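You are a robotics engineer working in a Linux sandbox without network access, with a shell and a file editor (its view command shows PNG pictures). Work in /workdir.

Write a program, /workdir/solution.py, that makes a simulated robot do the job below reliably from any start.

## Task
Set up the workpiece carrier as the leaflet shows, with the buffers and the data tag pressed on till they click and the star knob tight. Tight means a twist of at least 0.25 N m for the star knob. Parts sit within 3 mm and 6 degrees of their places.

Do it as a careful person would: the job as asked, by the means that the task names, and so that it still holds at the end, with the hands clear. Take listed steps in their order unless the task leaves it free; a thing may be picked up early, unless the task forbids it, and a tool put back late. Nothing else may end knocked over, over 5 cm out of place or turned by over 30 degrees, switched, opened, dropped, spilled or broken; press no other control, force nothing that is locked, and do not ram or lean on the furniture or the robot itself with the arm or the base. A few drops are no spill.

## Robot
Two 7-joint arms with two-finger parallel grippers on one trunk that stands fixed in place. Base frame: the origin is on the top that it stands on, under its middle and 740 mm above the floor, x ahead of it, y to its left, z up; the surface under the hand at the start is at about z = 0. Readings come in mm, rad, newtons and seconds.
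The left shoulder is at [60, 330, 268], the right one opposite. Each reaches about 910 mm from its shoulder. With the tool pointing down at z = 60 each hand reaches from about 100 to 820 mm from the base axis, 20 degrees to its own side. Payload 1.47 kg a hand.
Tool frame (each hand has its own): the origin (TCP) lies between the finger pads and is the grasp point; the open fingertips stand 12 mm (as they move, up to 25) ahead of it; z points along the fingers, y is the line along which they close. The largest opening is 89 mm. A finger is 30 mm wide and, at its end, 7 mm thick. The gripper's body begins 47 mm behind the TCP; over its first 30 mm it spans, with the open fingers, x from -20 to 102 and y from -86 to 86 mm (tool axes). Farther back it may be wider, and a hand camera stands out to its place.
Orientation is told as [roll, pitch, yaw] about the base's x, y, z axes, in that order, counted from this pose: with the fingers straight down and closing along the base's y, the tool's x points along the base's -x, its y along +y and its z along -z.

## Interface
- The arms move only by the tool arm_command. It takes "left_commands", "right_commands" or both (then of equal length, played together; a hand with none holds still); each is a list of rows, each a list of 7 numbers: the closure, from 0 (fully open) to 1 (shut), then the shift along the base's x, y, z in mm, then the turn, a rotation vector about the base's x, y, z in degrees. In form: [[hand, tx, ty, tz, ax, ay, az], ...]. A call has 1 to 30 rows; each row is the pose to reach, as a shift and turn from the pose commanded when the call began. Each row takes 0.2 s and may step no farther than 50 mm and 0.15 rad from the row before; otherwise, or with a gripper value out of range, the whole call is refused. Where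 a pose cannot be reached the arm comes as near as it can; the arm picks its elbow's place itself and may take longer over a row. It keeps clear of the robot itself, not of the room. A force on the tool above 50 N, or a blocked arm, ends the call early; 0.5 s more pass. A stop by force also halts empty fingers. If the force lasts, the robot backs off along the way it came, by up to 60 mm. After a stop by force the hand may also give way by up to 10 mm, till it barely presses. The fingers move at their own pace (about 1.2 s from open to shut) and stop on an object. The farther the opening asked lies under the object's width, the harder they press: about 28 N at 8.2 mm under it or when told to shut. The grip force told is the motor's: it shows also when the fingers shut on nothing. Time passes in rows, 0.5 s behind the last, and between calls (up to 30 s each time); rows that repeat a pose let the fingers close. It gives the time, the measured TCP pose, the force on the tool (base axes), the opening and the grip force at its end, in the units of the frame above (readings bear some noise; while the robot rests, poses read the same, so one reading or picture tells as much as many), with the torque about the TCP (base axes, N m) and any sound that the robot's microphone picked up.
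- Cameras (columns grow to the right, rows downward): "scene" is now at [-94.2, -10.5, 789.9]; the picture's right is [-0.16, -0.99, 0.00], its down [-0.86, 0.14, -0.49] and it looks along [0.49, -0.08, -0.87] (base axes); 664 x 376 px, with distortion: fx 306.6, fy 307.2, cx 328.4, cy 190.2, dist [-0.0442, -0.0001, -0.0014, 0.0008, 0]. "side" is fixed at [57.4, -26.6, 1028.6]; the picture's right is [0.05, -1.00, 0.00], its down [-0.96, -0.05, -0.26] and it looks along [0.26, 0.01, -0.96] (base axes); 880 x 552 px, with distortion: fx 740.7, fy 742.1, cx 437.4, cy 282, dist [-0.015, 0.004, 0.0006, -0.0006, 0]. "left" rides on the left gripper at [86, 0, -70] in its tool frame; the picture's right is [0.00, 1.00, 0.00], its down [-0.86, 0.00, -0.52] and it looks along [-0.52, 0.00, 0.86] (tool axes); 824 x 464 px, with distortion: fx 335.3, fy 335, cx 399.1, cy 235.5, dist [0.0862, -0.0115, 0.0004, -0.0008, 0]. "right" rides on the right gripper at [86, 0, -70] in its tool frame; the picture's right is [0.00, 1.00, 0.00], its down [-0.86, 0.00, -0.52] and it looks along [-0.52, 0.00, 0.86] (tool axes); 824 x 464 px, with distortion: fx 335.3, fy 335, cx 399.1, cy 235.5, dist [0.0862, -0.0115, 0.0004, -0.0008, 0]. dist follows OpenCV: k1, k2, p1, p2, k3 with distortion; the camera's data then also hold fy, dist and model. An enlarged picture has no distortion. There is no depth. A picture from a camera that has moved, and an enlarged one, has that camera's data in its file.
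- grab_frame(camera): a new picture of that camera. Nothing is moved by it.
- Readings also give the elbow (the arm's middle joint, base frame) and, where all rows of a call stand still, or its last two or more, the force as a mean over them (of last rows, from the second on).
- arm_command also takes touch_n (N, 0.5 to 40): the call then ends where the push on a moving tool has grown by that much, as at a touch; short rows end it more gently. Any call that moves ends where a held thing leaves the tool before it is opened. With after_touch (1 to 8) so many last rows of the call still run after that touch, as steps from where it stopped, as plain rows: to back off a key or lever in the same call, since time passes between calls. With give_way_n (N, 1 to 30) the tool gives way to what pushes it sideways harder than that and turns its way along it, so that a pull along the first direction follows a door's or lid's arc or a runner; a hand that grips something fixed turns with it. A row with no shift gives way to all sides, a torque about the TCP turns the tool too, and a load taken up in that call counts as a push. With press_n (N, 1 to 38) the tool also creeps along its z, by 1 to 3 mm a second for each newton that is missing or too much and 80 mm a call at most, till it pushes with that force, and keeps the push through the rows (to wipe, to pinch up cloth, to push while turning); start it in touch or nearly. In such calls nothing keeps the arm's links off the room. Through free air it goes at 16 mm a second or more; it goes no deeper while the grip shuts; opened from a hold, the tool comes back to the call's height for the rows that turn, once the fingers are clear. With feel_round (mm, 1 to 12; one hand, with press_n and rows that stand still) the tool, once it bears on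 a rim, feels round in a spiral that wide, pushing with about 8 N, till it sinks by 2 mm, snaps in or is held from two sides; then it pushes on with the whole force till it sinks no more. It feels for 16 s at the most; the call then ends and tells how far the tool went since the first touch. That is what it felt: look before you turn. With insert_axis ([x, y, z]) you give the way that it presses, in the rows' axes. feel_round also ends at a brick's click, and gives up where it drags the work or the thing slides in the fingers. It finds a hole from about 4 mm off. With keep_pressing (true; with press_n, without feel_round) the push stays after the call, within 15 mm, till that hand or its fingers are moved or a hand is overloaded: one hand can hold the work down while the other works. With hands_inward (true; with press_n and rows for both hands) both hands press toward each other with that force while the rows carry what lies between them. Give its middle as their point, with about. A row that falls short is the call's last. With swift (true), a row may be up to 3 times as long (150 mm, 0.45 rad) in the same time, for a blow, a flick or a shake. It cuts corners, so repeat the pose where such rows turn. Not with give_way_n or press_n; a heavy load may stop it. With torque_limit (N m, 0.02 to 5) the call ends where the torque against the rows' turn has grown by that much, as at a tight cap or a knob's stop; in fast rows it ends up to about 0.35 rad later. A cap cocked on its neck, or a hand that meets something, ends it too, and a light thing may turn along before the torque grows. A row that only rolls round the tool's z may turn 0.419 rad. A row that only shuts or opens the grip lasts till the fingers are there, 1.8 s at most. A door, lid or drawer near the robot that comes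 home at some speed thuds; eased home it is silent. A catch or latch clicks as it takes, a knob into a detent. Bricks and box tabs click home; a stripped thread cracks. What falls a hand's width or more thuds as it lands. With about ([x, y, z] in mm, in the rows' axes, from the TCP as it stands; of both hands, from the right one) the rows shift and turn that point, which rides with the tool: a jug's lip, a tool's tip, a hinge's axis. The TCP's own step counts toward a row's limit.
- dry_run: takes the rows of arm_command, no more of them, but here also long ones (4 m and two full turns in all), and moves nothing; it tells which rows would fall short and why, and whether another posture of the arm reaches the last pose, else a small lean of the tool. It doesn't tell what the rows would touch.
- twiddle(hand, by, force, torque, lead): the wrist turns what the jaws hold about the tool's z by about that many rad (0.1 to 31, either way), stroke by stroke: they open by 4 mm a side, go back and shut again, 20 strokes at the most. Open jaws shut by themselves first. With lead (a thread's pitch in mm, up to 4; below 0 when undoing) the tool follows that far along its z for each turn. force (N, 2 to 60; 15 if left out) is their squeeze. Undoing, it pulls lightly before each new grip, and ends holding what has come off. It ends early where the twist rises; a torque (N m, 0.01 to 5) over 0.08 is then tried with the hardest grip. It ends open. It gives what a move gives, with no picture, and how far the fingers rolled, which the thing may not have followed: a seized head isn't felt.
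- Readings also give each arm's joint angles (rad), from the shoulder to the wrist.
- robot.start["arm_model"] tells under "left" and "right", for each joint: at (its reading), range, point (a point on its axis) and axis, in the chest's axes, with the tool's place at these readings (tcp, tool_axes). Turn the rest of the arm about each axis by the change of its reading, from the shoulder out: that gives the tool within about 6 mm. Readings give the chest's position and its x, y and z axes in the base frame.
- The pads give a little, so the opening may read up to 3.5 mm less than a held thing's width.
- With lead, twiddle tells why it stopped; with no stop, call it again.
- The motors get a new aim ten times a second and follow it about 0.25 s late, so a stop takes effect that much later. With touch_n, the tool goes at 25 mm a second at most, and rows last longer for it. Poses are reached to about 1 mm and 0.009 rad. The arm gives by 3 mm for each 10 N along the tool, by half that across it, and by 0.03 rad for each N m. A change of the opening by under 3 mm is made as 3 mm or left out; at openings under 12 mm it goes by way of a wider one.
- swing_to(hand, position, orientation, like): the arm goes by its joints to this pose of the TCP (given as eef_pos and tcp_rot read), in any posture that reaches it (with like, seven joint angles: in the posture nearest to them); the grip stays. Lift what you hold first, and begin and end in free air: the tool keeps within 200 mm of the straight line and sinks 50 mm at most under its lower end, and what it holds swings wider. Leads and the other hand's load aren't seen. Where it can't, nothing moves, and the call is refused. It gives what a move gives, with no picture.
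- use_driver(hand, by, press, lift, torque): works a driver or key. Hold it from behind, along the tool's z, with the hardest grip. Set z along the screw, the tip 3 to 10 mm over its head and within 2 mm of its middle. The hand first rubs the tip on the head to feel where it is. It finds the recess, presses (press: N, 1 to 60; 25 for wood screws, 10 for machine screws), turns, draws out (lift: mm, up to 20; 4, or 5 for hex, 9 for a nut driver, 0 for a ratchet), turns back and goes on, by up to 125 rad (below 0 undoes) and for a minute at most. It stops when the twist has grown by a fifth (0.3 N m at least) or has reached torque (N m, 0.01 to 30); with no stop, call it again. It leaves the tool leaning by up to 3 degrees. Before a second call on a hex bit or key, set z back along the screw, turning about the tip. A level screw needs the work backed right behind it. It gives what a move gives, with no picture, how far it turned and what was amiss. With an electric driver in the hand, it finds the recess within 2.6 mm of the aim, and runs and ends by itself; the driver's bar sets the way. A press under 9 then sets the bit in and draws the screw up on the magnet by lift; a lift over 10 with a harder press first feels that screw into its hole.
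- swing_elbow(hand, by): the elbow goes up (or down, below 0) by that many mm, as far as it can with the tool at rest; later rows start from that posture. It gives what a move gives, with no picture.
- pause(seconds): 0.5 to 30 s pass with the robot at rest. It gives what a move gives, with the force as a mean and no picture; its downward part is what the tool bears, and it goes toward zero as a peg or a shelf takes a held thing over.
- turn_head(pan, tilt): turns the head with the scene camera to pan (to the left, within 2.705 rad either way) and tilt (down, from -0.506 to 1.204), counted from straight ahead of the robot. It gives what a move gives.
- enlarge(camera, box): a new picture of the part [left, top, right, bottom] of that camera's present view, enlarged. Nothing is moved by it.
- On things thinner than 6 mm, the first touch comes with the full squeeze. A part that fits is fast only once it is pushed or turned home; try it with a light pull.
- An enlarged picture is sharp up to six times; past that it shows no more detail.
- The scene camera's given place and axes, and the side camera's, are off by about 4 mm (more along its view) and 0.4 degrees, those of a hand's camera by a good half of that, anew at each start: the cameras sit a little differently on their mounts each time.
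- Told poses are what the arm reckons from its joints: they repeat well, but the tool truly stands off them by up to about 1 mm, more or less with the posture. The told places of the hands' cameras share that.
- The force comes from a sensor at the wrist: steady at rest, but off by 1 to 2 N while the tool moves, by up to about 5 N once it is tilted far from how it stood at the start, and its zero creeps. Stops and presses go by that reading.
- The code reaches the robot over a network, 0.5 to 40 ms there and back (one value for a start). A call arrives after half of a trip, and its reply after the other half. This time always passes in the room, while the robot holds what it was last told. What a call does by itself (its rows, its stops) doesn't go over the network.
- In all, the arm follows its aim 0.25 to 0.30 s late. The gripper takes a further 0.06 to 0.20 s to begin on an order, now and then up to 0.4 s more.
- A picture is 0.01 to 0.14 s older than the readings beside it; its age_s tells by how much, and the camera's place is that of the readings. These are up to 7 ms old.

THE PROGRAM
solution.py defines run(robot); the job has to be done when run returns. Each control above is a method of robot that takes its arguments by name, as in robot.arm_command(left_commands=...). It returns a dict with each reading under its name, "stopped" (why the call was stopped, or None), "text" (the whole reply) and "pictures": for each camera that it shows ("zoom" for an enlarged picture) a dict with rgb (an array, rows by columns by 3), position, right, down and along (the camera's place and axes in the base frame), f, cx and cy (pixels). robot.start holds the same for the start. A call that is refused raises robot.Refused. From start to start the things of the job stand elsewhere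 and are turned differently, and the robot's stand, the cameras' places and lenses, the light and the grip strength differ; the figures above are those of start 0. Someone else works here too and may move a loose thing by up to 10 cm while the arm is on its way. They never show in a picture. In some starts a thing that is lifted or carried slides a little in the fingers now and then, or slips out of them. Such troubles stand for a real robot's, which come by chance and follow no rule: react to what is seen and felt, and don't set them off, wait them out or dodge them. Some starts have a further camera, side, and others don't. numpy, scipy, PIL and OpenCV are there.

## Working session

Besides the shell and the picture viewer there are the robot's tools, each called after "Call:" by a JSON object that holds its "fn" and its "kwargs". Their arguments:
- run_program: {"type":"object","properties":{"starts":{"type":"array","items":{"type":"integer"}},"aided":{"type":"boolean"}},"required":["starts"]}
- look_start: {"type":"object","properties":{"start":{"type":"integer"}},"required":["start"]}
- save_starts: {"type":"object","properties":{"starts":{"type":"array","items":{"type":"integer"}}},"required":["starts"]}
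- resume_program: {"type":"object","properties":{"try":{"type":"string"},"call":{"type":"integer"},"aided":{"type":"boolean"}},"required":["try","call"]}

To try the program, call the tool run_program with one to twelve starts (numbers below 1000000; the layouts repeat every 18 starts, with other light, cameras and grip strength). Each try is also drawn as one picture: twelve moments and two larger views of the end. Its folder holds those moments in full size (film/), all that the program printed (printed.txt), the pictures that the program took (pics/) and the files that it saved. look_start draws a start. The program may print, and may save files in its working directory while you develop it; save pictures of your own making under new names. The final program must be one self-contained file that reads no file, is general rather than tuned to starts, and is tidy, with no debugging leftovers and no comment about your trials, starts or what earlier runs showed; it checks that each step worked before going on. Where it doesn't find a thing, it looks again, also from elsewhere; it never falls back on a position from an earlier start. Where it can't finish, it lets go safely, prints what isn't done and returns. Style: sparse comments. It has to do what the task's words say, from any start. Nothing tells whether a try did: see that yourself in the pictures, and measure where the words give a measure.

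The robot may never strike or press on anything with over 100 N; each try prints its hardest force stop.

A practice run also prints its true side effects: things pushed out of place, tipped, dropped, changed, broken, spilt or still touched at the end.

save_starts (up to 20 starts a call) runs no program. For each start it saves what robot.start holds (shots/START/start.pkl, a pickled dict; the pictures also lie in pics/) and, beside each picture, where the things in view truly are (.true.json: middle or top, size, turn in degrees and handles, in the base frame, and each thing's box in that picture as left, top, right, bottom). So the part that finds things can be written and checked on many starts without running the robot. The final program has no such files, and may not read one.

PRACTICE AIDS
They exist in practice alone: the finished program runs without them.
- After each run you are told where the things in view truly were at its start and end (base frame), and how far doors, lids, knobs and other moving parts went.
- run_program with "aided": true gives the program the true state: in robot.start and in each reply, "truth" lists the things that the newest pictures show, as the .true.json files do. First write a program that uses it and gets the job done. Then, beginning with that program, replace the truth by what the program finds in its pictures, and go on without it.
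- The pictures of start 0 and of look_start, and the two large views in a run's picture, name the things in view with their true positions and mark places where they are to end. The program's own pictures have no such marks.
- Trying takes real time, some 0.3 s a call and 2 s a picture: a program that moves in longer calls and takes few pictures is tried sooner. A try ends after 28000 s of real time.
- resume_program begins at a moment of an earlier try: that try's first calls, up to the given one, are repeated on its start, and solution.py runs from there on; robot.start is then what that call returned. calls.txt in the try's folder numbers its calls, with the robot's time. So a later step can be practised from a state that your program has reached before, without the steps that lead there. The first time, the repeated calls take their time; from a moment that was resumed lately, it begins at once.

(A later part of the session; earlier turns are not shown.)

```bash
cd /workdir && cat src/c_motion.py
```

```text
# ---------------------------------------------------------------- arms

OPEN = 88.9
CAMERA = pose([86, 0, -70], turn_y(-31.1) @ turn_z(90))


class Trouble(Exception):
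    """A step did not work; the job may still go on after a fresh look."""


def fingertip(gap):
    """How far the fingertips stand ahead of the TCP."""
    return np.sqrt(55 ** 2 - (35.5 - (OPEN - gap) / 2) ** 2) - 29.7


@functools.lru_cache(None)
def gripper_pieces(gap):
    """Points on the pieces of the gripper in the tool frame, and the extra room that each piece needs."""
    tip, inner = fingertip(gap), gap / 2
    pieces = []
    for out, back, front, width, spacing, margin in ((7.5, 20, 0, 15.5, 4, 0), (11, 38, 20, 16, 6, 0.5),
                                                     (22, 52, 38, 16, 8, 1.5), (42, 100, 52, 16, 12, 3)):
        piece = box_surface((-width, inner, tip - back), (width, inner + out, tip - front), spacing)
        pieces.append((np.vstack([piece, piece * [1, -1, 1]]), margin))
    return pieces + [(box_surface((-38, -52, -150), (38, 52, -75), 15), 5),
                     (box_surface((66, -16, -115), (103, 16, -48), 10), 4),
                     (box_surface((-48, -48, -290), (48, 48, -150), 24), 10)]


@functools.lru_cache(None)
def part_cloud(kind):
    if kind == 'nest':
        return box_surface((-90, -24, 0), (90, 24, 16), 8)
    return np.vstack([circle(24) * r + UP * z for r, z in PROFILES[kind]])


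class Room:
    """The free space above the table and between some solids."""

    def __init__(self, solids):
        self.solids = solids
        centres = np.reshape([T[:3, 3] for T, _, _ in solids], (-1, 3))
        extents = np.reshape([np.abs(T[:3, :3]) @ half for T, half, _ in solids], (-1, 3))
        self.low, self.high = centres - extents, centres + extents

    def around(self, points, most=25):
        """The least distance from a cloud of points, or from each of several, to anything."""
        least = np.minimum(points[..., 2].min(-1), most)
        flat = points.reshape(-1, 3)
        apart = np.maximum(self.low - flat.max(0), flat.min(0) - self.high).max(1)
        for k in np.nonzero(apart < least.max())[0]:
            least = np.minimum(least, distance(points, self.solids[k]).min(-1))
        return least

    def clearance(self, T, gap, most=25):
        """The least distance from the gripper to anything."""
        for points, margin in gripper_pieces(round(gap)):
            most = self.around(apply(T, points), most + margin) - margin
            if most < 0:
                break
        return most


def swing_and_spin(R):
    swing = turn_onto(-UP, R[:, 2])
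    return rotvec(swing), np.radians(heading(swing.T @ R @ DOWN))


class Chain:
    """Kinematics of one arm."""

    def __init__(self, model, chest):
        self.zero, self.range = np.array(model['at']), np.array(model['range'])
        self.points, self.axes = np.array(model['point']) + chest, unit(model['axis'])
        self.solved = {}
        self.tool = pose(np.array(model['tcp']) + chest,
                         Rotation.from_matrix(np.array(model['tool_axes']).T).as_matrix())

    def forward(self, q):
        R, t, points, axes = np.eye(3), np.zeros(3), [], []
        for point, axis, angle in zip(self.points, self.axes, q - self.zero):
            points.append(R @ point + t)
            axes.append(R @ axis)
            R = R @ rot(axis * angle)
            t = points[-1] - R @ point
        return pose(t, R) @ self.tool, np.array(points), np.array(axes)

    def bearing(self, T):
        wrist = T[:3, 3] - 200 * T[:3, 2] - self.points[0]
        return np.arctan2(wrist[1], wrist[0])

    def solve(self, T):
        """Joint angles that reach T, or a pose close to it, with the elbow up; None if there are none."""
        key = np.round(T[:3] / [0.04, 0.04, 0.04, 20]).astype(int).tobytes()
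        if key not in self.solved:
            self.solved[key] = self.search(T)
        return self.solved[key]

    def search(self, T):
        sense, bearing = self.axes[0, 2], self.bearing(T)
        roll = wrap(swing_and_spin(T[:3, :3])[1] - np.pi - bearing)
        q = np.array([sense * bearing, -0.1, 0, 2.4, 0, 0.9, -sense * roll])
        weight = np.array([1, 1, 0.3, 1, 1, 1, 1])
        for _ in range(20):
            now, points, axes = self.forward(q)
            error = np.r_[(T[:3, 3] - now[:3, 3]) / 300, rotvec(T[:3, :3] @ now[:3, :3].T)]
            if np.abs(error).max() < 5e-3:
                q[6] = wrap(q[6])
                low, high = self.range[:6, 0] + 0.03, self.range[:6, 1] + [-0.03, -0.03, -0.03, 0.06, -0.03, -0.03]
                return q if ((q[:6] > low) & (q[:6] < high)).all() else None
            J = np.vstack([np.cross(axes, now[:3, 3] - points).T / 300, axes.T]) * weight
            step = weight * (J.T @ np.linalg.solve(J @ J.T + 1e-3 * np.eye(6), error))
            q += step * min(1, 0.4 / np.abs(step).max())
        return None


class Hand:
    def __init__(self, cell, name):
        self.cell, self.name = cell, name
        self.side = 1 if name == 'left' else -1
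        start = cell.robot.start
        self.chain = Chain(start['arm_model'][name], np.array(start['chest position']))
        self.opening = OPEN
        self.held = None
        self.grip = None
        self.origin = None
        self.raised_at = None
        self.mount = np.eye(4)
        self.mat = None

    def reading(self, what):
        return np.array(self.cell.reply[f'{self.name}_{what}'], float)

    @property
    def T(self):
        R = Rotation.from_euler('xyz', self.reading('tcp_rot')).as_matrix()
        return pose(self.reading('eef_pos'), R @ DOWN)

    @property
    def gap(self):
        return float(self.reading('finger_gap'))

    def holds(self):
        return self.gap > self.opening + 3

    def rows(self, poses):
        now, rows, last = self.T, [], np.zeros(3)
        for T in poses:
            v = rotvec(T[:3, :3] @ now[:3, :3].T)
            last = min((v, v - 2 * np.pi * unit(v)), key=lambda option: norm(option - last))
            rows.append([1 - self.opening / OPEN, *map(float, T[:3, 3] - now[:3, 3]), *map(float, np.degrees(last))])
        return rows

    def command(self, rows, **options):
        reply = self.cell.call('arm_command', **{self.name + '_commands': rows}, **options)
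        return reply['stopped']

    def line(self, start, end, spin=None, step=None):
        """Poses along a straight line; spin is the turn about the tool's axis, the short way if None."""
        step = step or (20 if self.held else 40)
        (swing0, spin0), (swing1, spin1) = swing_and_spin(start[:3, :3]), swing_and_spin(end[:3, :3])
        spin = wrap(spin1 - spin0) if spin is None else spin
        shift = end[:3, 3] - start[:3, 3]
        count = int(max(norm(shift) / step, (norm(swing1 - swing0) + abs(spin)) / 0.135)) + 1
        return [pose(start[:3, 3] + t * shift,
                     rot(swing0 + t * (swing1 - swing0)) @ rot(UP * (spin0 + t * spin)) @ DOWN)
                for t in np.arange(1, count + 1) / count]

    def legs(self, corners):
        return [T for a, b in zip(corners, corners[1:]) for T in self.line(a, b)]

    def stretches(self, poses):
        """Splits a path into calls, and tells of each whether the tool comes down among the things in it."""
        low, result = 135 if self.held else 110, []
        for before, T in zip([self.T, *poses], poses):
            sinking = T[2, 3] < min(low, before[2, 3] - 3)
            if not result or result[-1][0] != sinking or len(result[-1][1]) == 21:
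                result.append((sinking, []))
            result[-1][1].append(T)
        return result

    def follow(self, poses):
        """Tells whether the tool has arrived."""
        for sinking, stretch in self.stretches(poses):
            stopped = self.command(self.rows(stretch), **({'touch_n': 15} if sinking else {}))
            if stopped:
                raise Trouble(stopped.split(';')[0])
            left = inverse(self.T) @ stretch[-1]
            if norm(left[:3, 3]) > 4 or norm(rotvec(left[:3, :3])) > 0.04:
                return False
        return True

    def move(self, T):
        if not self.follow(self.line(self.T, T)):
            raise Trouble(f'the {self.name} hand fell short')

    def shift(self, by, step=25.0, **options):
        """Moves by that much, whatever the tool bears; tells why the move was stopped."""
        count = min(int(norm(by) / step) + 1, 30)
        rows = [[1 - self.opening / OPEN, *map(float, by * (k + 1) / count), 0, 0, 0] for k in range(count)]
        return self.command(rows, **options)

    def set_opening(self, opening):
        self.opening = float(np.clip(opening, 0, OPEN))
        self.shift(np.zeros(3))

    def in_reach(self, poses):
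        picked = poses[::-1][::int(np.ceil(len(poses) / 30))][::-1]
        try:
            return 'fall short' not in self.cell.ask('dry_run', **{self.name + '_commands': self.rows(picked)})['text']
        except Trouble:
            return False

    def strain(self, T):
        """How awkward the arm's posture at T is; infinite where T is out of reach."""
        q = self.chain.solve(T)
        if q is None:
            return np.inf
        if Room(self.cell.backdrop()).around(self.chain.forward(q)[1][3:6], 70) < 60:
            return np.inf
        crowded = max(230 - norm(backed(T, 150)[:2, 3] - [60, -330 * self.side]), 0) / 25
        excess = np.maximum([abs(q[6]) - 2.6, abs(q[6]) - 2.9, q[3] - 2.8, 0.9 - q[3], 0.45 - q[5]], 0)
        return crowded + excess @ [6, 25, 7, 3, 10]

    def effort(self, T):
        strain = self.strain(T)
        if np.isinf(strain):
            return strain
        roll = abs(self.chain.solve(T)[6] - self.reading('joint angles')[6])
        return strain + 0.2 * roll + norm(T[:3, 3] - self.T[:3, 3]) / 500

    def spin_to(self, T):
        """The turn about the tool's axis that leads to T without passing the last joint's stop."""
        q = self.chain.solve(T)
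        spins = []
        for where, joint in ((self.T, self.reading('joint angles')[6]), (T, 0 if q is None else q[6])):
            guess = np.pi + self.chain.bearing(where) + self.side * joint
            spins.append(guess + wrap(swing_and_spin(where[:3, :3])[1] - guess))
        return spins[1] - spins[0]

    def clearance(self, T, room):
        least = room.clearance(T, max(self.gap, self.opening), 14)
        return room.around(apply(T @ self.grip, part_cloud(self.held.kind)), least) if self.held else least

    def is_free(self, start, end, spin, room, needed):
        return all(self.clearance(T, room) >= needed(T) for T in self.line(start, end, spin, step=15))

    def sidesteps(self, T):
        inward = ([320, 120 * self.side, 0] - T[:3, 3]) * [1, 1, 0]
        return [inward / 2, inward, *circle(8) * 80]

    def ways(self, goal):
        """Paths to the goal that keep clear of things: out to some level, across and in. The most direct first."""
        start, room = self.T, self.cell.room()
        ends = [(T[:3, 3], self.clearance(T, room) - 2) for T in (start, goal)]
        spins = [self.spin_to(goal)]
        if abs(spins[0]) > np.pi + 0.5:
            spins.append(wrap(spins[0]))

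        def needed(T):
            return min(12, *[clear + norm(T[:3, 3] - at) / 4 for at, clear in ends])

        def exits(T, level):
            overs = (shifted(T, aside + UP * max(level - T[2, 3], 0)) for aside in (0, *self.sidesteps(T)))
            return list(itertools.islice((over for over in overs if self.is_free(T, over, None, room, needed)), 3))

        def crossings(level):
            return (leg for leg in itertools.product(exits(start, level), exits(goal, level), spins)
                    if self.is_free(*leg, room, needed))

        least = min(12, *[clear for _, clear in ends])
        if norm(goal[:2, 3] - start[:2, 3]) < 70 and self.is_free(start, goal, spins[0], room, lambda T: least):
            yield self.line(start, goal, spins[0])
        levels = functools.lru_cache(None)(crossings)
        for level in (105, 140, 200, 320) * 6:
            for out, over, spin in itertools.islice(levels(level), 3):
                legs = (start, out, None), (out, over, spin), (over, goal, None)
                yield [T for leg in legs if leg[2] is not None or not np.allclose(*leg[:2]) for T in self.line(*leg)]

    def raise_elbow(self):
        q = self.chain.solve(self.T)
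        if q is not None and self.raised_at != self.T.round(1).tolist():
            elbow, best = (self.chain.forward(angles)[1][3] for angles in (self.reading('joint angles'), q))
            if norm(best - elbow) > 90 and best[2] > elbow[2] + 10:
                with contextlib.suppress(Trouble):
                    self.cell.call('swing_elbow', hand=self.name, by=float(best[2] - elbow[2]))
                log('elbow', self.name, elbow.round(), best.round(), self.chain.forward(self.reading('joint angles'))[1][3].round()) #DEV
                self.raised_at = self.T.round(1).tolist()

    def route(self, goal, then=()):
        """A free path to the goal from which the poses in then can be reached too, or None."""
        self.raise_elbow()
        onward = self.legs([goal, *then])
        paths = itertools.islice(self.ways(goal), 50 if self.held else 7)
        return next((path for path in paths if self.in_reach(path + onward)), None)

    def go(self, goal, then=()):
        for _ in range(2):
            path = self.route(goal, then)
            if not path or self.follow(path):
                return bool(path)
        return False

    def rise(self):
        """Goes high above the table without turning; from a tight spot, first back along the fingers or aside."""
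        room = self.cell.room()
        needed = min(self.clearance(self.T, room) - 2, 12)
        backs = [-by * self.T[:3, 2] for by in (0, 60, 120, 180)]
        for step in backs + [aside + UP * lift for lift in (0, 40) for aside in self.sidesteps(self.T)]:
            out = shifted(self.T, step)
            path = self.legs([self.T, out, shifted(out, UP * max(340 - out[2, 3], 0))])
            if all(self.clearance(T, room) >= needed for T in path) and self.in_reach(path) and self.follow(path):
                return
        self.move(shifted(self.T, UP * (340 - self.T[2, 3])))

    def swing(self, T):
        """Goes by the joints to a pose high above the table, into the elbow-up posture."""
        if self.T[2, 3] < 320:
            self.rise()
        with warnings.catch_warnings():
            warnings.simplefilter('ignore')
            angles = Rotation.from_matrix(T[:3, :3] @ DOWN).as_euler('xyz')
        self.cell.call('swing_to', hand=self.name, position=T[:3, 3].tolist(), orientation=angles.tolist(),
                       like=self.chain.solve(T).tolist())

    def park(self):
        goal = pose([300, 470 * self.side, 340], tool(180 + 30 * self.side))
        if norm(self.T[:3, 3] - goal[:3, 3]) > 10:
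            if not self.go(goal):
                self.swing(goal)
            self.raise_elbow()
            if abs(self.reading('joint angles')[2]) > 1.8:
                with contextlib.suppress(Trouble):
                    self.swing(goal)
                log('unflip', self.name, self.reading('joint angles')) #DEV
```

Call:
{"fn": "run_program", "kwargs": {"starts": [180,181,182,183,184,185,186,187,188,189,190,191]}}

```text
start 180: the program ran to its end; ended at 978 s after 507 calls; force stops 1, the hardest at 50 N; side effects: none; picture: runs/037_start180/film.png
truly, at the start (base frame, mm): carrier plate middle [361.0, -41.0, 39.0], turned -159.0 degrees; brass bush middle [365.0, -225.0, 22.0], turned -90.0 degrees; thin locating pin middle [247.0, -249.0, 27.0], turned -136.0 degrees; brass bush middle [365.0, -345.0, 22.0], turned -90.0 degrees; thick locating pin middle [266.0, -128.0, 11.0], turned 1.0 degrees; nest plate middle [435.0, -285.0, 38.0], turned -90.0 degrees; thick washer middle [310.0, 220.0, 16.0], turned -90.0 degrees; corner buffer middle [369.0, 301.0, 22.0], turned -126.0 degrees; corner buffer middle [445.0, 110.0, 17.0], turned 106.0 degrees; corner buffer middle [295.0, 313.0, 22.0], turned 112.0 degrees; corner buffer middle [259.0, 112.0, 17.0], turned -34.0 degrees; star knob middle [461.0, 177.0, 26.0], turned -86.0 degrees; data tag middle [368.0, 130.0, 19.0], turned -127.0 degrees; buffer board middle [370.0, 220.0, 9.0], turned -90.0 degrees; pin board middle [370.0, -285.0, 15.0], turned -90.0 degrees; leaflet middle [617.0, -94.0, 133.0], turned -89.0 degrees
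truly, at the end (base frame, mm): carrier plate middle [362.0, -41.0, 39.0], turned -159.0 degrees; brass bush middle [396.0, -29.0, 18.0], turned -81.0 degrees; thin locating pin middle [395.0, -29.0, 37.0], turned 118.0 degrees; brass bush middle [328.0, -54.0, 17.0], turned -16.0 degrees; thick locating pin middle [328.0, -54.0, 37.0], turned 62.0 degrees; nest plate middle [362.0, -41.0, 49.0], turned -159.0 degrees; thick washer middle [362.0, -41.0, 61.0], turned 66.0 degrees; corner buffer middle [463.0, -71.0, 30.0], turned -136.0 degrees; corner buffer middle [418.0, 48.0, 30.0], turned 97.0 degrees; corner buffer middle [306.0, -131.0, 30.0], turned 37.0 degrees; corner buffer middle [260.0, -11.0, 30.0], turned -27.0 degrees; star knob middle [362.0, -41.0, 79.0], turned -180.0 degrees; data tag middle [341.0, 12.0, 27.0], turned -140.0 degrees; orange wiper middle [352.0, 507.0, 19.0], its own corners [[253.0, 486.0, 26.0], [265.0, 563.0, 1.0], [451.0, 606.0, 1.0], [323.0, 463.0, 10.0]], 28% lying open; pin board middle [370.0, -285.0, 15.0], turned -90.0 degrees; blue t-shirt middle [571.0, 526.0, 46.0], its own corners (two of the hem, then the upper outer ends) [[473.0, 569.0, 2.0], [505.0, 551.0, 1.0], [474.0, 486.0, 31.0], [475.0, 501.0, 4.0]], the middle of its top edge [630.0, 505.0, 79.0], 13% lying open
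stopped in row 4 (right hand): the held thing left the tool; looking again
stopped in row 5 (left hand): the held thing left the tool; looking again

start 181: the program ran to its end; ended at 1215 s after 610 calls; force stops 0; side effects: none; picture: runs/037_start181/film.png
truly, at the start (base frame, mm): carrier plate middle [328.0, -94.0, 39.0], turned 3.0 degrees; brass bush middle [200.0, -442.0, 12.0], turned 135.0 degrees; thin locating pin middle [249.0, -225.0, 27.0], turned -118.0 degrees; brass bush middle [327.0, -421.0, 22.0], turned -92.0 degrees; thick locating pin middle [271.0, -388.0, 32.0], turned -92.0 degrees; nest plate middle [399.0, -363.0, 38.0], turned -92.0 degrees; thick washer middle [288.0, 64.0, 14.0], turned -108.0 degrees; corner buffer middle [382.0, 221.0, 22.0], turned 97.0 degrees; corner buffer middle [400.0, 93.0, 22.0], turned 145.0 degrees; corner buffer middle [320.0, 187.0, 22.0], turned 162.0 degrees; corner buffer middle [306.0, 261.0, 22.0], turned -143.0 degrees; star knob middle [441.0, 210.0, 14.0], turned 23.0 degrees; data tag middle [267.0, 179.0, 19.0], turned -85.0 degrees; leaflet middle [569.0, -82.0, 133.0], turned -88.0 degrees; pin board middle [334.0, -361.0, 15.0], turned -92.0 degrees; buffer board middle [323.0, 169.0, 9.0], turned -83.0 degrees
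truly, at the end (base frame, mm): carrier plate middle [328.0, -95.0, 39.0], turned 3.0 degrees; brass bush middle [364.0, -93.0, 17.0], turned 69.0 degrees; thin locating pin middle [292.0, -98.0, 37.0], turned -1.0 degrees; brass bush middle [292.0, -98.0, 18.0], turned -44.0 degrees; thick locating pin middle [364.0, -94.0, 37.0], turned 10.0 degrees; nest plate middle [329.0, -96.0, 49.0], turned 3.0 degrees; thick washer middle [329.0, -95.0, 61.0], turned 161.0 degrees; corner buffer middle [248.0, -164.0, 30.0], turned 54.0 degrees; corner buffer middle [241.0, -36.0, 30.0], turned 137.0 degrees; corner buffer middle [409.0, -27.0, 30.0], turned 154.0 degrees; corner buffer middle [416.0, -155.0, 30.0], turned -156.0 degrees; star knob middle [328.0, -95.0, 79.0], turned -35.0 degrees; data tag middle [331.0, -152.0, 27.0], turned -143.0 degrees; orange wiper middle [302.0, 457.0, 19.0], its own corners [[203.0, 436.0, 26.0], [215.0, 513.0, 1.0], [401.0, 556.0, 1.0], [273.0, 413.0, 10.0]], 28% lying open; pin board middle [334.0, -360.0, 15.0], turned -92.0 degrees; blue t-shirt middle [521.0, 476.0, 46.0], its own corners (two of the hem, then the upper outer ends) [[423.0, 519.0, 2.0], [455.0, 501.0, 1.0], [424.0, 436.0, 31.0], [425.0, 451.0, 4.0]], the middle of its top edge [580.0, 455.0, 79.0], 13% lying open
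stopped in row 4 (left hand): the held thing left the tool; looking again
stopped in row 6 (right hand): the held thing left the tool; looking again
the washer has moved; looking again
stopped in row 6 (left hand): the held thing left the tool; looking again

start 182: the program ran to its end; ended at 784 s after 397 calls; force stops 1, the hardest at 50 N; side effects: none; picture: runs/037_start182/film.png
truly, at the start (base frame, mm): carrier plate middle [340.0, -18.0, 39.0], turned 161.0 degrees; brass bush middle [308.0, -399.0, 12.0], turned 81.0 degrees; thin locating pin middle [198.0, -316.0, 27.0], turned 140.0 degrees; brass bush middle [445.0, -313.0, 12.0], turned -7.0 degrees; thick locating pin middle [309.0, -173.0, 27.0], turned -99.0 degrees; nest plate middle [385.0, -285.0, 38.0], turned -90.0 degrees; thick washer middle [275.0, 258.0, 16.0], turned -98.0 degrees; corner buffer middle [419.0, 328.0, 22.0], turned 99.0 degrees; corner buffer middle [441.0, 161.0, 19.0], turned -109.0 degrees; corner buffer middle [341.0, 295.0, 22.0], turned 82.0 degrees; corner buffer middle [328.0, 174.0, 22.0], turned -52.0 degrees; star knob middle [260.0, 175.0, 26.0], turned 174.0 degrees; data tag middle [283.0, 318.0, 19.0], turned 82.0 degrees; leaflet middle [577.0, -39.0, 133.0], turned -91.0 degrees; blue t-shirt middle [521.0, 526.0, 46.0], its own corners (two of the hem, then the upper outer ends) [[423.0, 569.0, 2.0], [455.0, 551.0, 1.0], [424.0, 486.0, 31.0], [425.0, 501.0, 4.0]], the middle of its top edge [580.0, 505.0, 79.0], 13% lying open; buffer board middle [335.0, 250.0, 9.0], turned -98.0 degrees
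truly, at the end (base frame, mm): carrier plate middle [340.0, -18.0, 39.0], turned 161.0 degrees; brass bush middle [374.0, -30.0, 18.0], turned -150.0 degrees; thin locating pin middle [374.0, -29.0, 37.0], turned -62.0 degrees; brass bush middle [306.0, -6.0, 17.0], turned -15.0 degrees; thick locating pin middle [306.0, -6.0, 37.0], turned -73.0 degrees; nest plate middle [341.0, -17.0, 49.0], turned 161.0 degrees; thick washer middle [340.0, -18.0, 61.0], turned 175.0 degrees; corner buffer middle [440.0, 15.0, 30.0], turned 111.0 degrees; corner buffer middle [281.0, 70.0, 30.0], turned 175.0 degrees; corner buffer middle [399.0, -106.0, 30.0], turned 50.0 degrees; corner buffer middle [240.0, -51.0, 30.0], turned -82.0 degrees; star knob middle [340.0, -18.0, 79.0], turned 108.0 degrees; data tag middle [359.0, 36.0, 27.0], turned 151.0 degrees; orange wiper middle [302.0, 507.0, 19.0], its own corners [[203.0, 486.0, 26.0], [215.0, 563.0, 1.0], [401.0, 606.0, 1.0], [273.0, 463.0, 10.0]], 28% lying open; blue t-shirt middle [521.0, 526.0, 46.0], its own corners (two of the hem, then the upper outer ends) [[423.0, 569.0, 2.0], [455.0, 551.0, 1.0], [424.0, 486.0, 31.0], [425.0, 501.0, 4.0]], the middle of its top edge [580.0, 505.0, 79.0], 13% lying open; pin board middle [320.0, -285.0, 15.0], turned -90.0 degrees

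start 183: the program ran to its end; ended at 982 s after 488 calls; force stops 0; side effects: none; picture: runs/037_start183/film.png
truly, at the start (base frame, mm): carrier plate middle [259.0, 15.0, 39.0], turned -97.0 degrees; brass bush middle [107.0, -197.0, 12.0], turned -19.0 degrees; thin locating pin middle [265.0, -123.0, 27.0], turned 160.0 degrees; brass bush middle [269.0, -318.0, 22.0], turned -95.0 degrees; thick locating pin middle [153.0, -286.0, 11.0], turned -16.0 degrees; nest plate middle [343.0, -264.0, 38.0], turned -95.0 degrees; thick washer middle [233.0, 297.0, 16.0], turned -7.0 degrees; corner buffer middle [373.0, 349.0, 22.0], turned 16.0 degrees; corner buffer middle [393.0, 227.0, 22.0], turned 157.0 degrees; corner buffer middle [306.0, 308.0, 22.0], turned 84.0 degrees; corner buffer middle [296.0, 218.0, 22.0], turned 84.0 degrees; star knob middle [250.0, 361.0, 26.0], turned -16.0 degrees; data tag middle [307.0, 168.0, 19.0], turned -170.0 degrees; leaflet middle [535.0, 20.0, 133.0], turned -90.0 degrees; buffer board middle [301.0, 263.0, 9.0], turned -96.0 degrees; blue t-shirt middle [471.0, 576.0, 46.0], its own corners (two of the hem, then the upper outer ends) [[373.0, 619.0, 2.0], [405.0, 601.0, 1.0], [374.0, 536.0, 31.0], [375.0, 551.0, 4.0]], the middle of its top edge [530.0, 555.0, 79.0], 13% lying open
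truly, at the end (base frame, mm): carrier plate middle [259.0, 15.0, 39.0], turned -97.0 degrees; brass bush middle [254.0, -20.0, 17.0], turned 5.0 degrees; thin locating pin middle [263.0, 51.0, 37.0], turned -178.0 degrees; brass bush middle [263.0, 51.0, 18.0], turned -24.0 degrees; thick locating pin middle [255.0, -20.0, 37.0], turned -18.0 degrees; nest plate middle [259.0, 15.0, 49.0], turned -96.0 degrees; thick washer middle [259.0, 14.0, 61.0], turned 96.0 degrees; corner buffer middle [186.0, -61.0, 30.0], turned -55.0 degrees; corner buffer middle [205.0, 106.0, 30.0], turned 121.0 degrees; corner buffer middle [332.0, 91.0, 30.0], turned 84.0 degrees; corner buffer middle [313.0, -76.0, 30.0], turned 47.0 degrees; star knob middle [259.0, 15.0, 79.0], turned -102.0 degrees; data tag middle [202.0, 22.0, 27.0], turned 165.0 degrees; orange wiper middle [252.0, 557.0, 19.0], its own corners [[153.0, 536.0, 26.0], [165.0, 613.0, 1.0], [351.0, 656.0, 1.0], [223.0, 513.0, 10.0]], 28% lying open; blue t-shirt middle [471.0, 576.0, 46.0], its own corners (two of the hem, then the upper outer ends) [[373.0, 619.0, 2.0], [405.0, 601.0, 1.0], [374.0, 536.0, 31.0], [375.0, 551.0, 4.0]], the middle of its top edge [530.0, 555.0, 79.0], 13% lying open; pin board middle [311.0, -264.0, 15.0], turned -96.0 degrees

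start 184: the program ran to its end; ended at 1717 s after 818 calls; force stops 0; side effects: none; picture: runs/037_start184/film.png
truly, at the start (base frame, mm): carrier plate middle [276.0, 15.0, 39.0], turned -94.0 degrees; brass bush middle [253.0, -99.0, 18.0], turned 170.0 degrees; thin locating pin middle [483.0, -280.0, 11.0], turned -64.0 degrees; brass bush middle [238.0, -388.0, 12.0], turned 50.0 degrees; thick locating pin middle [143.0, -228.0, 11.0], turned 87.0 degrees; nest plate middle [385.0, -235.0, 38.0], turned -90.0 degrees; thick washer middle [355.0, 171.0, 14.0], turned 116.0 degrees; corner buffer middle [373.0, 363.0, 22.0], turned 95.0 degrees; corner buffer middle [445.0, 209.0, 16.0], turned 107.0 degrees; corner buffer middle [310.0, 281.0, 22.0], turned -99.0 degrees; corner buffer middle [409.0, 302.0, 22.0], turned -76.0 degrees; star knob middle [239.0, 206.0, 26.0], turned 104.0 degrees; data tag middle [260.0, 330.0, 19.0], turned 90.0 degrees; leaflet middle [571.0, -58.0, 133.0], turned -91.0 degrees; buffer board middle [320.0, 270.0, 9.0], turned -90.0 degrees; pin board middle [320.0, -235.0, 15.0], turned -90.0 degrees
truly, at the end (base frame, mm): carrier plate middle [276.0, 15.0, 39.0], turned -94.0 degrees; brass bush middle [442.0, -660.0, 12.0], turned -78.0 degrees; thin locating pin middle [483.0, -280.0, 11.0], turned -64.0 degrees; brass bush middle [279.0, 50.0, 18.0], turned -89.0 degrees; thick locating pin middle [143.0, -228.0, 11.0], turned 87.0 degrees; nest plate middle [385.0, -235.0, 38.0], turned -90.0 degrees; thick washer middle [355.0, 171.0, 14.0], turned 116.0 degrees; corner buffer middle [334.0, -73.0, 30.0], turned 27.0 degrees; corner buffer middle [206.0, -65.0, 30.0], turned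 -4.0 degrees; corner buffer middle [218.0, 103.0, 30.0], turned -81.0 degrees; corner buffer middle [345.0, 94.0, 30.0], turned -70.0 degrees; star knob middle [239.0, 206.0, 26.0], turned 104.0 degrees; data tag middle [219.0, 19.0, 27.0], turned 117.0 degrees; orange wiper middle [302.0, 557.0, 19.0], its own corners [[203.0, 536.0, 26.0], [215.0, 613.0, 1.0], [401.0, 656.0, 1.0], [273.0, 512.0, 10.0]], 28% lying open; blue t-shirt middle [522.0, 576.0, 46.0], its own corners (two of the hem, then the upper outer ends) [[423.0, 619.0, 2.0], [455.0, 600.0, 1.0], [425.0, 536.0, 31.0], [425.0, 551.0, 4.0]], the middle of its top edge [580.0, 554.0, 79.0], 13% lying open; buffer board middle [320.0, 270.0, 9.0], turned -90.0 degrees
stopped in row 21 (right hand): the held thing left the tool; looking again
stopped in row 11 (right hand): the held thing left the tool; looking again
the bush did not come along; looking again
stopped in row 1 (right hand): the held thing left the tool; looking again
stopped in row 5 (right hand): the held thing left the tool; looking again
the bush did not come along; looking again
the bush has moved; looking again
the bush is not where it was seen; looking again
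no bush is in sight; looking again
no bush is in sight; looking again
no bush is in sight; looking again
no bush is in sight; looking again
no bush is in sight; looking again
no bush is in sight; looking again
no bush is in sight; looking again
no bush is in sight; looking again
not done: bush, thin pin, thick pin, nest, washer, knob

start 185: the program ran to its end; ended at 838 s after 414 calls; force stops 0; side effects: none; picture: runs/037_start185/film.png
truly, at the start (base frame, mm): carrier plate middle [247.0, 69.0, 39.0], turned -89.0 degrees; brass bush middle [161.0, -103.0, 12.0], turned 85.0 degrees; thin locating pin middle [197.0, -185.0, 32.0], turned -86.0 degrees; brass bush middle [259.0, -271.0, 22.0], turned -86.0 degrees; thick locating pin middle [221.0, -64.0, 27.0], turned 125.0 degrees; nest plate middle [325.0, -206.0, 38.0], turned -86.0 degrees; thick washer middle [203.0, 332.0, 16.0], turned -95.0 degrees; corner buffer middle [356.0, 388.0, 22.0], turned -45.0 degrees; corner buffer middle [287.0, 253.0, 22.0], turned 53.0 degrees; corner buffer middle [267.0, 371.0, 22.0], turned 85.0 degrees; corner buffer middle [379.0, 239.0, 17.0], turned 3.0 degrees; star knob middle [218.0, 221.0, 14.0], turned -20.0 degrees; data tag middle [220.0, 417.0, 19.0], turned 58.0 degrees; leaflet middle [524.0, 143.0, 133.0], turned -91.0 degrees; blue t-shirt middle [472.0, 626.0, 46.0], its own corners (two of the hem, then the upper outer ends) [[373.0, 669.0, 2.0], [405.0, 650.0, 1.0], [375.0, 586.0, 31.0], [375.0, 601.0, 4.0]], the middle of its top edge [530.0, 604.0, 79.0], 13% lying open; buffer board middle [263.0, 326.0, 9.0], turned -95.0 degrees
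truly, at the end (base frame, mm): carrier plate middle [247.0, 69.0, 39.0], turned -89.0 degrees; brass bush middle [247.0, 33.0, 17.0], turned 95.0 degrees; thin locating pin middle [246.0, 105.0, 37.0], turned -154.0 degrees; brass bush middle [246.0, 105.0, 18.0], turned 7.0 degrees; thick locating pin middle [248.0, 33.0, 37.0], turned 125.0 degrees; nest plate middle [247.0, 70.0, 49.0], turned -89.0 degrees; thick washer middle [247.0, 69.0, 61.0], turned 110.0 degrees; corner buffer middle [310.0, 154.0, 30.0], turned -96.0 degrees; corner buffer middle [182.0, 152.0, 30.0], turned 5.0 degrees; corner buffer middle [312.0, -14.0, 30.0], turned -90.0 degrees; corner buffer middle [184.0, -16.0, 30.0], turned 94.0 degrees; star knob middle [247.0, 69.0, 79.0], turned -82.0 degrees; data tag middle [190.0, 68.0, 27.0], turned -94.0 degrees; orange wiper middle [252.0, 607.0, 19.0], its own corners [[153.0, 586.0, 26.0], [165.0, 663.0, 1.0], [351.0, 706.0, 1.0], [223.0, 562.0, 10.0]], 28% lying open; buffer board middle [263.0, 326.0, 9.0], turned -95.0 degrees; blue t-shirt middle [472.0, 626.0, 46.0], its own corners (two of the hem, then the upper outer ends) [[373.0, 669.0, 2.0], [405.0, 650.0, 1.0], [375.0, 586.0, 31.0], [375.0, 601.0, 4.0]], the middle of its top edge [530.0, 604.0, 79.0], 13% lying open

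start 186: the program ran to its end; ended at 886 s after 454 calls; force stops 0; side effects: none; picture: runs/037_start186/film.png
truly, at the start (base frame, mm): carrier plate middle [334.0, -46.0, 39.0], turned 15.0 degrees; brass bush middle [482.0, -317.0, 12.0], turned 86.0 degrees; thin locating pin middle [161.0, -179.0, 11.0], turned 80.0 degrees; brass bush middle [311.0, -352.0, 22.0], turned -92.0 degrees; thick locating pin middle [255.0, -320.0, 32.0], turned -92.0 degrees; nest plate middle [383.0, -294.0, 38.0], turned -92.0 degrees; thick washer middle [251.0, 220.0, 16.0], turned -94.0 degrees; corner buffer middle [401.0, 203.0, 22.0], turned 30.0 degrees; corner buffer middle [388.0, 121.0, 22.0], turned 49.0 degrees; corner buffer middle [354.0, 304.0, 22.0], turned 120.0 degrees; corner buffer middle [312.0, 204.0, 22.0], turned 90.0 degrees; star knob middle [247.0, 160.0, 26.0], turned 86.0 degrees; data tag middle [255.0, 280.0, 19.0], turned 86.0 degrees; leaflet middle [570.0, -52.0, 133.0], turned -92.0 degrees; buffer board middle [311.0, 215.0, 9.0], turned -94.0 degrees; pin board middle [318.0, -292.0, 15.0], turned -92.0 degrees
truly, at the end (base frame, mm): carrier plate middle [333.0, -45.0, 39.0], turned 15.0 degrees; brass bush middle [368.0, -35.0, 18.0], turned -150.0 degrees; thin locating pin middle [299.0, -54.0, 37.0], turned 63.0 degrees; brass bush middle [299.0, -54.0, 18.0], turned 0.0 degrees; thick locating pin middle [368.0, -35.0, 37.0], turned -166.0 degrees; nest plate middle [333.0, -44.0, 49.0], turned 16.0 degrees; thick washer middle [334.0, -44.0, 61.0], turned -150.0 degrees; corner buffer middle [269.0, -129.0, 30.0], turned -16.0 degrees; corner buffer middle [397.0, 39.0, 30.0], turned 36.0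 degrees; corner buffer middle [431.0, -84.0, 30.0], turned 35.0 degrees; corner buffer middle [235.0, -5.0, 30.0], turned 73.0 degrees; star knob middle [333.0, -45.0, 79.0], turned 158.0 degrees; data tag middle [348.0, -100.0, 27.0], turned 165.0 degrees; orange wiper middle [302.0, 507.0, 19.0], its own corners [[203.0, 486.0, 26.0], [215.0, 563.0, 1.0], [401.0, 606.0, 1.0], [273.0, 463.0, 10.0]], 28% lying open; pin board middle [318.0, -292.0, 15.0], turned -92.0 degrees; blue t-shirt middle [521.0, 526.0, 46.0], its own corners (two of the hem, then the upper outer ends) [[423.0, 569.0, 2.0], [455.0, 551.0, 1.0], [424.0, 486.0, 31.0], [425.0, 501.0, 4.0]], the middle of its top edge [580.0, 505.0, 79.0], 13% lying open

start 187: the program ran to its end; ended at 798 s after 406 calls; force stops 1, the hardest at 50 N; side effects: none; picture: runs/037_start187/film.png
truly, at the start (base frame, mm): carrier plate middle [270.0, -44.0, 39.0], turned -23.0 degrees; brass bush middle [325.0, -222.0, 22.0], turned -87.0 degrees; thin locating pin middle [199.0, -376.0, 27.0], turned -138.0 degrees; brass bush middle [331.0, -342.0, 22.0], turned -87.0 degrees; thick locating pin middle [195.0, -233.0, 27.0], turned 172.0 degrees; nest plate middle [398.0, -279.0, 38.0], turned -87.0 degrees; thick washer middle [366.0, 320.0, 13.0], turned 28.0 degrees; corner buffer middle [394.0, 112.0, 17.0], turned 26.0 degrees; corner buffer middle [428.0, 241.0, 22.0], turned 141.0 degrees; corner buffer middle [330.0, 240.0, 22.0], turned -149.0 degrees; corner buffer middle [320.0, 175.0, 22.0], turned 90.0 degrees; star knob middle [232.0, 165.0, 26.0], turned 0.0 degrees; data tag middle [245.0, 289.0, 19.0], turned -53.0 degrees; buffer board middle [320.0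, 220.0, 9.0], turned -90.0 degrees; leaflet middle [574.0, -35.0, 133.0], turned -87.0 degrees; pin board middle [333.0, -282.0, 15.0], turned -87.0 degrees
truly, at the end (base frame, mm): carrier plate middle [271.0, -44.0, 39.0], turned -23.0 degrees; brass bush middle [238.0, -29.0, 18.0], turned -7.0 degrees; thin locating pin middle [238.0, -30.0, 37.0], turned 49.0 degrees; brass bush middle [304.0, -58.0, 17.0], turned -25.0 degrees; thick locating pin middle [303.0, -58.0, 37.0], turned -73.0 degrees; nest plate middle [270.0, -44.0, 49.0], turned -23.0 degrees; thick washer middle [270.0, -44.0, 61.0], turned 66.0 degrees; corner buffer middle [323.0, -135.0, 30.0], turned -35.0 degrees; corner buffer middle [168.0, -70.0, 30.0], turned 72.0 degrees; corner buffer middle [218.0, 48.0, 30.0], turned 172.0 degrees; corner buffer middle [373.0, -18.0, 30.0], turned 66.0 degrees; star knob middle [271.0, -44.0, 79.0], turned 116.0 degrees; data tag middle [248.0, -96.0, 27.0], turned 3.0 degrees; orange wiper middle [302.0, 507.0, 19.0], its own corners [[203.0, 486.0, 26.0], [215.0, 563.0, 1.0], [401.0, 606.0, 1.0], [273.0, 462.0, 10.0]], 28% lying open; blue t-shirt middle [522.0, 526.0, 46.0], its own corners (two of the hem, then the upper outer ends) [[423.0, 569.0, 2.0], [455.0, 550.0, 1.0], [425.0, 486.0, 31.0], [425.0, 501.0, 4.0]], the middle of its top edge [580.0, 504.0, 79.0], 13% lying open; pin board middle [333.0, -282.0, 15.0], turned -87.0 degrees

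start 188: the program ran to its end; ended at 1174 s after 674 calls; force stops 0; side effects: none; picture: runs/037_start188/film.png
truly, at the start (base frame, mm): carrier plate middle [353.0, 17.0, 39.0], turned 127.0 degrees; brass bush middle [260.0, -293.0, 12.0], turned -173.0 degrees; thin locating pin middle [325.0, -205.0, 32.0], turned -91.0 degrees; brass bush middle [284.0, -399.0, 12.0], turned 111.0 degrees; thick locating pin middle [207.0, -191.0, 11.0], turned -91.0 degrees; nest plate middle [451.0, -237.0, 38.0], turned -91.0 degrees; thick washer middle [448.0, 369.0, 14.0], turned -112.0 degrees; corner buffer middle [398.0, 286.0, 22.0], turned 170.0 degrees; corner buffer middle [447.0, 183.0, 22.0], turned 12.0 degrees; corner buffer middle [494.0, 259.0, 17.0], turned 100.0 degrees; corner buffer middle [372.0, 198.0, 22.0], turned -94.0 degrees; star knob middle [189.0, 178.0, 14.0], turned 79.0 degrees; data tag middle [341.0, 355.0, 19.0], turned 2.0 degrees; leaflet middle [624.0, -19.0, 133.0], turned -89.0 degrees; pin board middle [386.0, -236.0, 15.0], turned -91.0 degrees; buffer board middle [370.0, 270.0, 9.0], turned -90.0 degrees
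truly, at the end (base frame, mm): carrier plate middle [353.0, 16.0, 39.0], turned 127.0 degrees; brass bush middle [375.0, -12.0, 18.0], turned 132.0 degrees; thin locating pin middle [375.0, -12.0, 37.0], turned -71.0 degrees; brass bush middle [331.0, 45.0, 17.0], turned 126.0 degrees; thick locating pin middle [331.0, 45.0, 37.0], turned 107.0 degrees; nest plate middle [353.0, 17.0, 49.0], turned 127.0 degrees; thick washer middle [353.0, 17.0, 61.0], turned -83.0 degrees; corner buffer middle [455.0, -12.0, 30.0], turned 151.0 degrees; corner buffer middle [353.0, -89.0, 30.0], turned -7.0 degrees; corner buffer middle [353.0, 122.0, 30.0], turned 156.0 degrees; corner buffer middle [251.0, 44.0, 30.0], turned -120.0 degrees; star knob middle [353.0, 16.0, 79.0], turned -135.0 degrees; data tag middle [398.0, 51.0, 27.0], turned -51.0 degrees; orange wiper middle [352.0, 557.0, 19.0], its own corners [[253.0, 536.0, 26.0], [265.0, 613.0, 1.0], [451.0, 656.0, 1.0], [323.0, 513.0, 10.0]], 28% lying open; buffer board middle [370.0, 270.0, 9.0], turned -90.0 degrees; pin board middle [386.0, -236.0, 15.0], turned -91.0 degrees
the washer is not where it was seen; looking again

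start 189: the program ran to its end; ended at 840 s after 433 calls; force stops 0; side effects: none; picture: runs/037_start189/film.png
truly, at the start (base frame, mm): carrier plate middle [262.0, -34.0, 39.0], turned 64.0 degrees; brass bush middle [326.0, -234.0, 22.0], turned -81.0 degrees; thin locating pin middle [165.0, -299.0, 11.0], turned 99.0 degrees; brass bush middle [345.0, -353.0, 22.0], turned -81.0 degrees; thick locating pin middle [366.0, -449.0, 11.0], turned 10.0 degrees; nest plate middle [405.0, -282.0, 38.0], turned -81.0 degrees; thick washer middle [262.0, 254.0, 16.0], turned -91.0 degrees; corner buffer middle [388.0, 296.0, 22.0], turned 89.0 degrees; corner buffer middle [417.0, 225.0, 22.0], turned -67.0 degrees; corner buffer middle [332.0, 160.0, 22.0], turned -81.0 degrees; corner buffer middle [350.0, 233.0, 22.0], turned 29.0 degrees; star knob middle [266.0, 170.0, 26.0], turned 70.0 degrees; data tag middle [263.0, 314.0, 19.0], turned 89.0 degrees; buffer board middle [322.0, 253.0, 9.0], turned -91.0 degrees; leaflet middle [585.0, -30.0, 133.0], turned -90.0 degrees; pin board middle [341.0, -292.0, 15.0], turned -81.0 degrees
truly, at the end (base frame, mm): carrier plate middle [262.0, -34.0, 39.0], turned 64.0 degrees; brass bush middle [247.0, -66.0, 18.0], turned -49.0 degrees; thin locating pin middle [247.0, -66.0, 37.0], turned 156.0 degrees; brass bush middle [278.0, -1.0, 17.0], turned -20.0 degrees; thick locating pin middle [278.0, -1.0, 37.0], turned 97.0 degrees; nest plate middle [263.0, -33.0, 49.0], turned 65.0 degrees; thick washer middle [263.0, -34.0, 61.0], turned -128.0 degrees; corner buffer middle [356.0, 14.0, 30.0], turned 42.0 degrees; corner buffer middle [284.0, -137.0, 30.0], turned -115.0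 degrees; corner buffer middle [241.0, 70.0, 30.0], turned -110.0 degrees; corner buffer middle [168.0, -82.0, 30.0], turned -41.0 degrees; star knob middle [262.0, -34.0, 79.0], turned 11.0 degrees; data tag middle [314.0, -58.0, 27.0], turned 142.0 degrees; orange wiper middle [302.0, 507.0, 19.0], its own corners [[203.0, 486.0, 26.0], [215.0, 563.0, 1.0], [401.0, 606.0, 1.0], [273.0, 462.0, 10.0]], 28% lying open; pin board middle [341.0, -293.0, 15.0], turned -81.0 degrees; blue t-shirt middle [522.0, 526.0, 46.0], its own corners (two of the hem, then the upper outer ends) [[423.0, 569.0, 2.0], [455.0, 550.0, 1.0], [425.0, 486.0, 31.0], [425.0, 501.0, 4.0]], the middle of its top edge [580.0, 504.0, 79.0], 13% lying open

start 190: the program ran to its end; ended at 976 s after 488 calls; force stops 0; side effects: none; picture: runs/037_start190/film.png
truly, at the start (base frame, mm): carrier plate middle [296.0, 7.0, 39.0], turned 98.0 degrees; brass bush middle [395.0, -111.0, 12.0], turned 110.0 degrees; thin locating pin middle [208.0, -205.0, 32.0], turned -90.0 degrees; brass bush middle [265.0, -295.0, 22.0], turned -90.0 degrees; thick locating pin middle [160.0, -349.0, 27.0], turned 120.0 degrees; nest plate middle [335.0, -235.0, 38.0], turned -90.0 degrees; thick washer middle [395.0, 311.0, 10.0], turned 87.0 degrees; corner buffer middle [391.0, 177.0, 18.0], turned -91.0 degrees; corner buffer middle [392.0, 236.0, 17.0], turned 83.0 degrees; corner buffer middle [352.0, 376.0, 17.0], turned -41.0 degrees; corner buffer middle [295.0, 249.0, 22.0], turned 154.0 degrees; star knob middle [241.0, 154.0, 15.0], turned 118.0 degrees; data tag middle [249.0, 317.0, 19.0], turned -33.0 degrees; leaflet middle [536.0, 34.0, 133.0], turned -90.0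 degrees; blue t-shirt middle [472.0, 576.0, 46.0], its own corners (two of the hem, then the upper outer ends) [[373.0, 619.0, 2.0], [405.0, 600.0, 1.0], [375.0, 536.0, 31.0], [375.0, 551.0, 4.0]], the middle of its top edge [530.0, 554.0, 79.0], 13% lying open; orange wiper middle [252.0, 557.0, 19.0], its own corners [[153.0, 536.0, 26.0], [165.0, 613.0, 1.0], [351.0, 656.0, 1.0], [223.0, 512.0, 10.0]], 28% lying open
truly, at the end (base frame, mm): carrier plate middle [295.0, 7.0, 39.0], turned 98.0 degrees; brass bush middle [290.0, 42.0, 17.0], turned 125.0 degrees; thin locating pin middle [301.0, -29.0, 37.0], turned 37.0 degrees; brass bush middle [301.0, -29.0, 18.0], turned -43.0 degrees; thick locating pin middle [290.0, 42.0, 37.0], turned -44.0 degrees; nest plate middle [296.0, 7.0, 49.0], turned 98.0 degrees; thick washer middle [295.0, 6.0, 61.0], turned 154.0 degrees; corner buffer middle [346.0, 99.0, 30.0], turned -169.0 degrees; corner buffer middle [370.0, -67.0, 30.0], turned -3.0 degrees; corner buffer middle [244.0, -85.0, 30.0], turned -34.0 degrees; corner buffer middle [220.0, 81.0, 30.0], turned 91.0 degrees; star knob middle [295.0, 7.0, 79.0], turned -55.0 degrees; data tag middle [351.0, 15.0, 27.0], turned 40.0 degrees; orange wiper middle [252.0, 557.0, 19.0], its own corners [[153.0, 536.0, 26.0], [165.0, 613.0, 1.0], [351.0, 656.0, 1.0], [223.0, 512.0, 10.0]], 28% lying open; blue t-shirt middle [472.0, 576.0, 46.0], its own corners (two of the hem, then the upper outer ends) [[373.0, 619.0, 2.0], [405.0, 600.0, 1.0], [375.0, 536.0, 31.0], [375.0, 551.0, 4.0]], the middle of its top edge [530.0, 554.0, 79.0], 13% lying open; buffer board middle [270.0, 270.0, 9.0], turned -90.0 degrees

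start 191: the program ran to its end; ended at 1287 s after 709 calls; force stops 0; side effects: none; picture: runs/037_start191/film.png
truly, at the start (base frame, mm): carrier plate middle [223.0, -38.0, 39.0], turned 156.0 degrees; brass bush middle [329.0, -227.0, 22.0], turned -93.0 degrees; thin locating pin middle [197.0, -313.0, 27.0], turned 150.0 degrees; brass bush middle [255.0, -404.0, 12.0], turned 44.0 degrees; thick locating pin middle [173.0, -193.0, 11.0], turned -92.0 degrees; nest plate middle [396.0, -290.0, 38.0], turned -93.0 degrees; thick washer middle [396.0, 319.0, 14.0], turned 151.0 degrees; corner buffer middle [413.0, 240.0, 22.0], turned -178.0 degrees; corner buffer middle [243.0, 131.0, 22.0], turned -34.0 degrees; corner buffer middle [333.0, 322.0, 20.0], turned 42.0 degrees; corner buffer middle [304.0, 205.0, 22.0], turned -104.0 degrees; star knob middle [311.0, 40.0, 14.0], turned -98.0 degrees; data tag middle [259.0, 331.0, 15.0], turned -179.0 degrees; leaflet middle [568.0, -55.0, 133.0], turned -92.0 degrees; buffer board middle [320.0, 220.0, 9.0], turned -90.0 degrees; pin board middle [331.0, -287.0, 15.0], turned -93.0 degrees
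truly, at the end (base frame, mm): carrier plate middle [223.0, -38.0, 39.0], turned 155.0 degrees; brass bush middle [256.0, -53.0, 18.0], turned -24.0 degrees; thin locating pin middle [256.0, -53.0, 37.0], turned 99.0 degrees; brass bush middle [190.0, -22.0, 17.0], turned -48.0 degrees; thick locating pin middle [190.0, -22.0, 37.0], turned 90.0 degrees; nest plate middle [223.0, -38.0, 49.0], turned 155.0 degrees; thick washer middle [223.0, -38.0, 61.0], turned 20.0 degrees; corner buffer middle [326.0, -16.0, 30.0], turned 140.0 degrees; corner buffer middle [272.0, -132.0, 30.0], turned 19.0 degrees; corner buffer middle [174.0, 56.0, 30.0], turned 138.0 degrees; corner buffer middle [120.0, -60.0, 30.0], turned -161.0 degrees; star knob middle [223.0, -38.0, 79.0], turned 19.0 degrees; data tag middle [247.0, 14.0, 27.0], turned -173.0 degrees; orange wiper middle [302.0, 507.0, 19.0], its own corners [[203.0, 486.0, 26.0], [215.0, 563.0, 1.0], [401.0, 606.0, 1.0], [273.0, 463.0, 10.0]], 28% lying open; pin board middle [331.0, -287.0, 15.0], turned -93.0 degrees; blue t-shirt middle [521.0, 526.0, 46.0], its own corners (two of the hem, then the upper outer ends) [[423.0, 569.0, 2.0], [455.0, 551.0, 1.0], [424.0, 486.0, 31.0], [425.0, 501.0, 4.0]], the middle of its top edge [580.0, 505.0, 79.0], 13% lying open
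the thick pin has moved; looking again
stopped in row 5 (left hand): the held thing left the tool; looking again
```

```bash
cd /workdir; ls runs/037_start184 runs/037_start184/pics | head -40; wc -l runs/037_start184/calls.txt; head -20 runs/037_start184/calls.txt | cut -c1-220
```

```text
runs/037_start184:
calls.txt
film
film.png
pics
printed.txt
solution.py

runs/037_start184/pics:
000_left.json
000_left.png
000_right.json
000_right.png
000_scene.json
000_scene.png
000_side.json
000_side.png
009_zoom.json
009_zoom.png
014_zoom.json
014_zoom.png
020_zoom.json
020_zoom.png
025_zoom.json
025_zoom.png
033_zoom.json
033_zoom.png
038_zoom.json
038_zoom.png
045_zoom.json
045_zoom.png
050_zoom.json
050_zoom.png
058_zoom.json
058_zoom.png
061_zoom.json
061_zoom.png
067_zoom.json
067_zoom.png
078_zoom.json
818 runs/037_start184/calls.txt
1 0.8 s arm_command
2 1.8 s arm_command
3 1.8 s dry_run
4 6.6 s arm_command
5 8.5 s arm_command
6 12.1 s swing_to
7 12.1 s enlarge
8 12.2 s dry_run
9 16.9 s arm_command
10 18.9 s arm_command
11 18.9 s enlarge
12 19.0 s dry_run
13 23.7 s arm_command
14 25.9 s arm_command
15 27.3 s swing_to
16 27.3 s enlarge
17 27.4 s dry_run
18 32.1 s arm_command
19 34.0 s arm_command
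20 34.0 s enlarge
```

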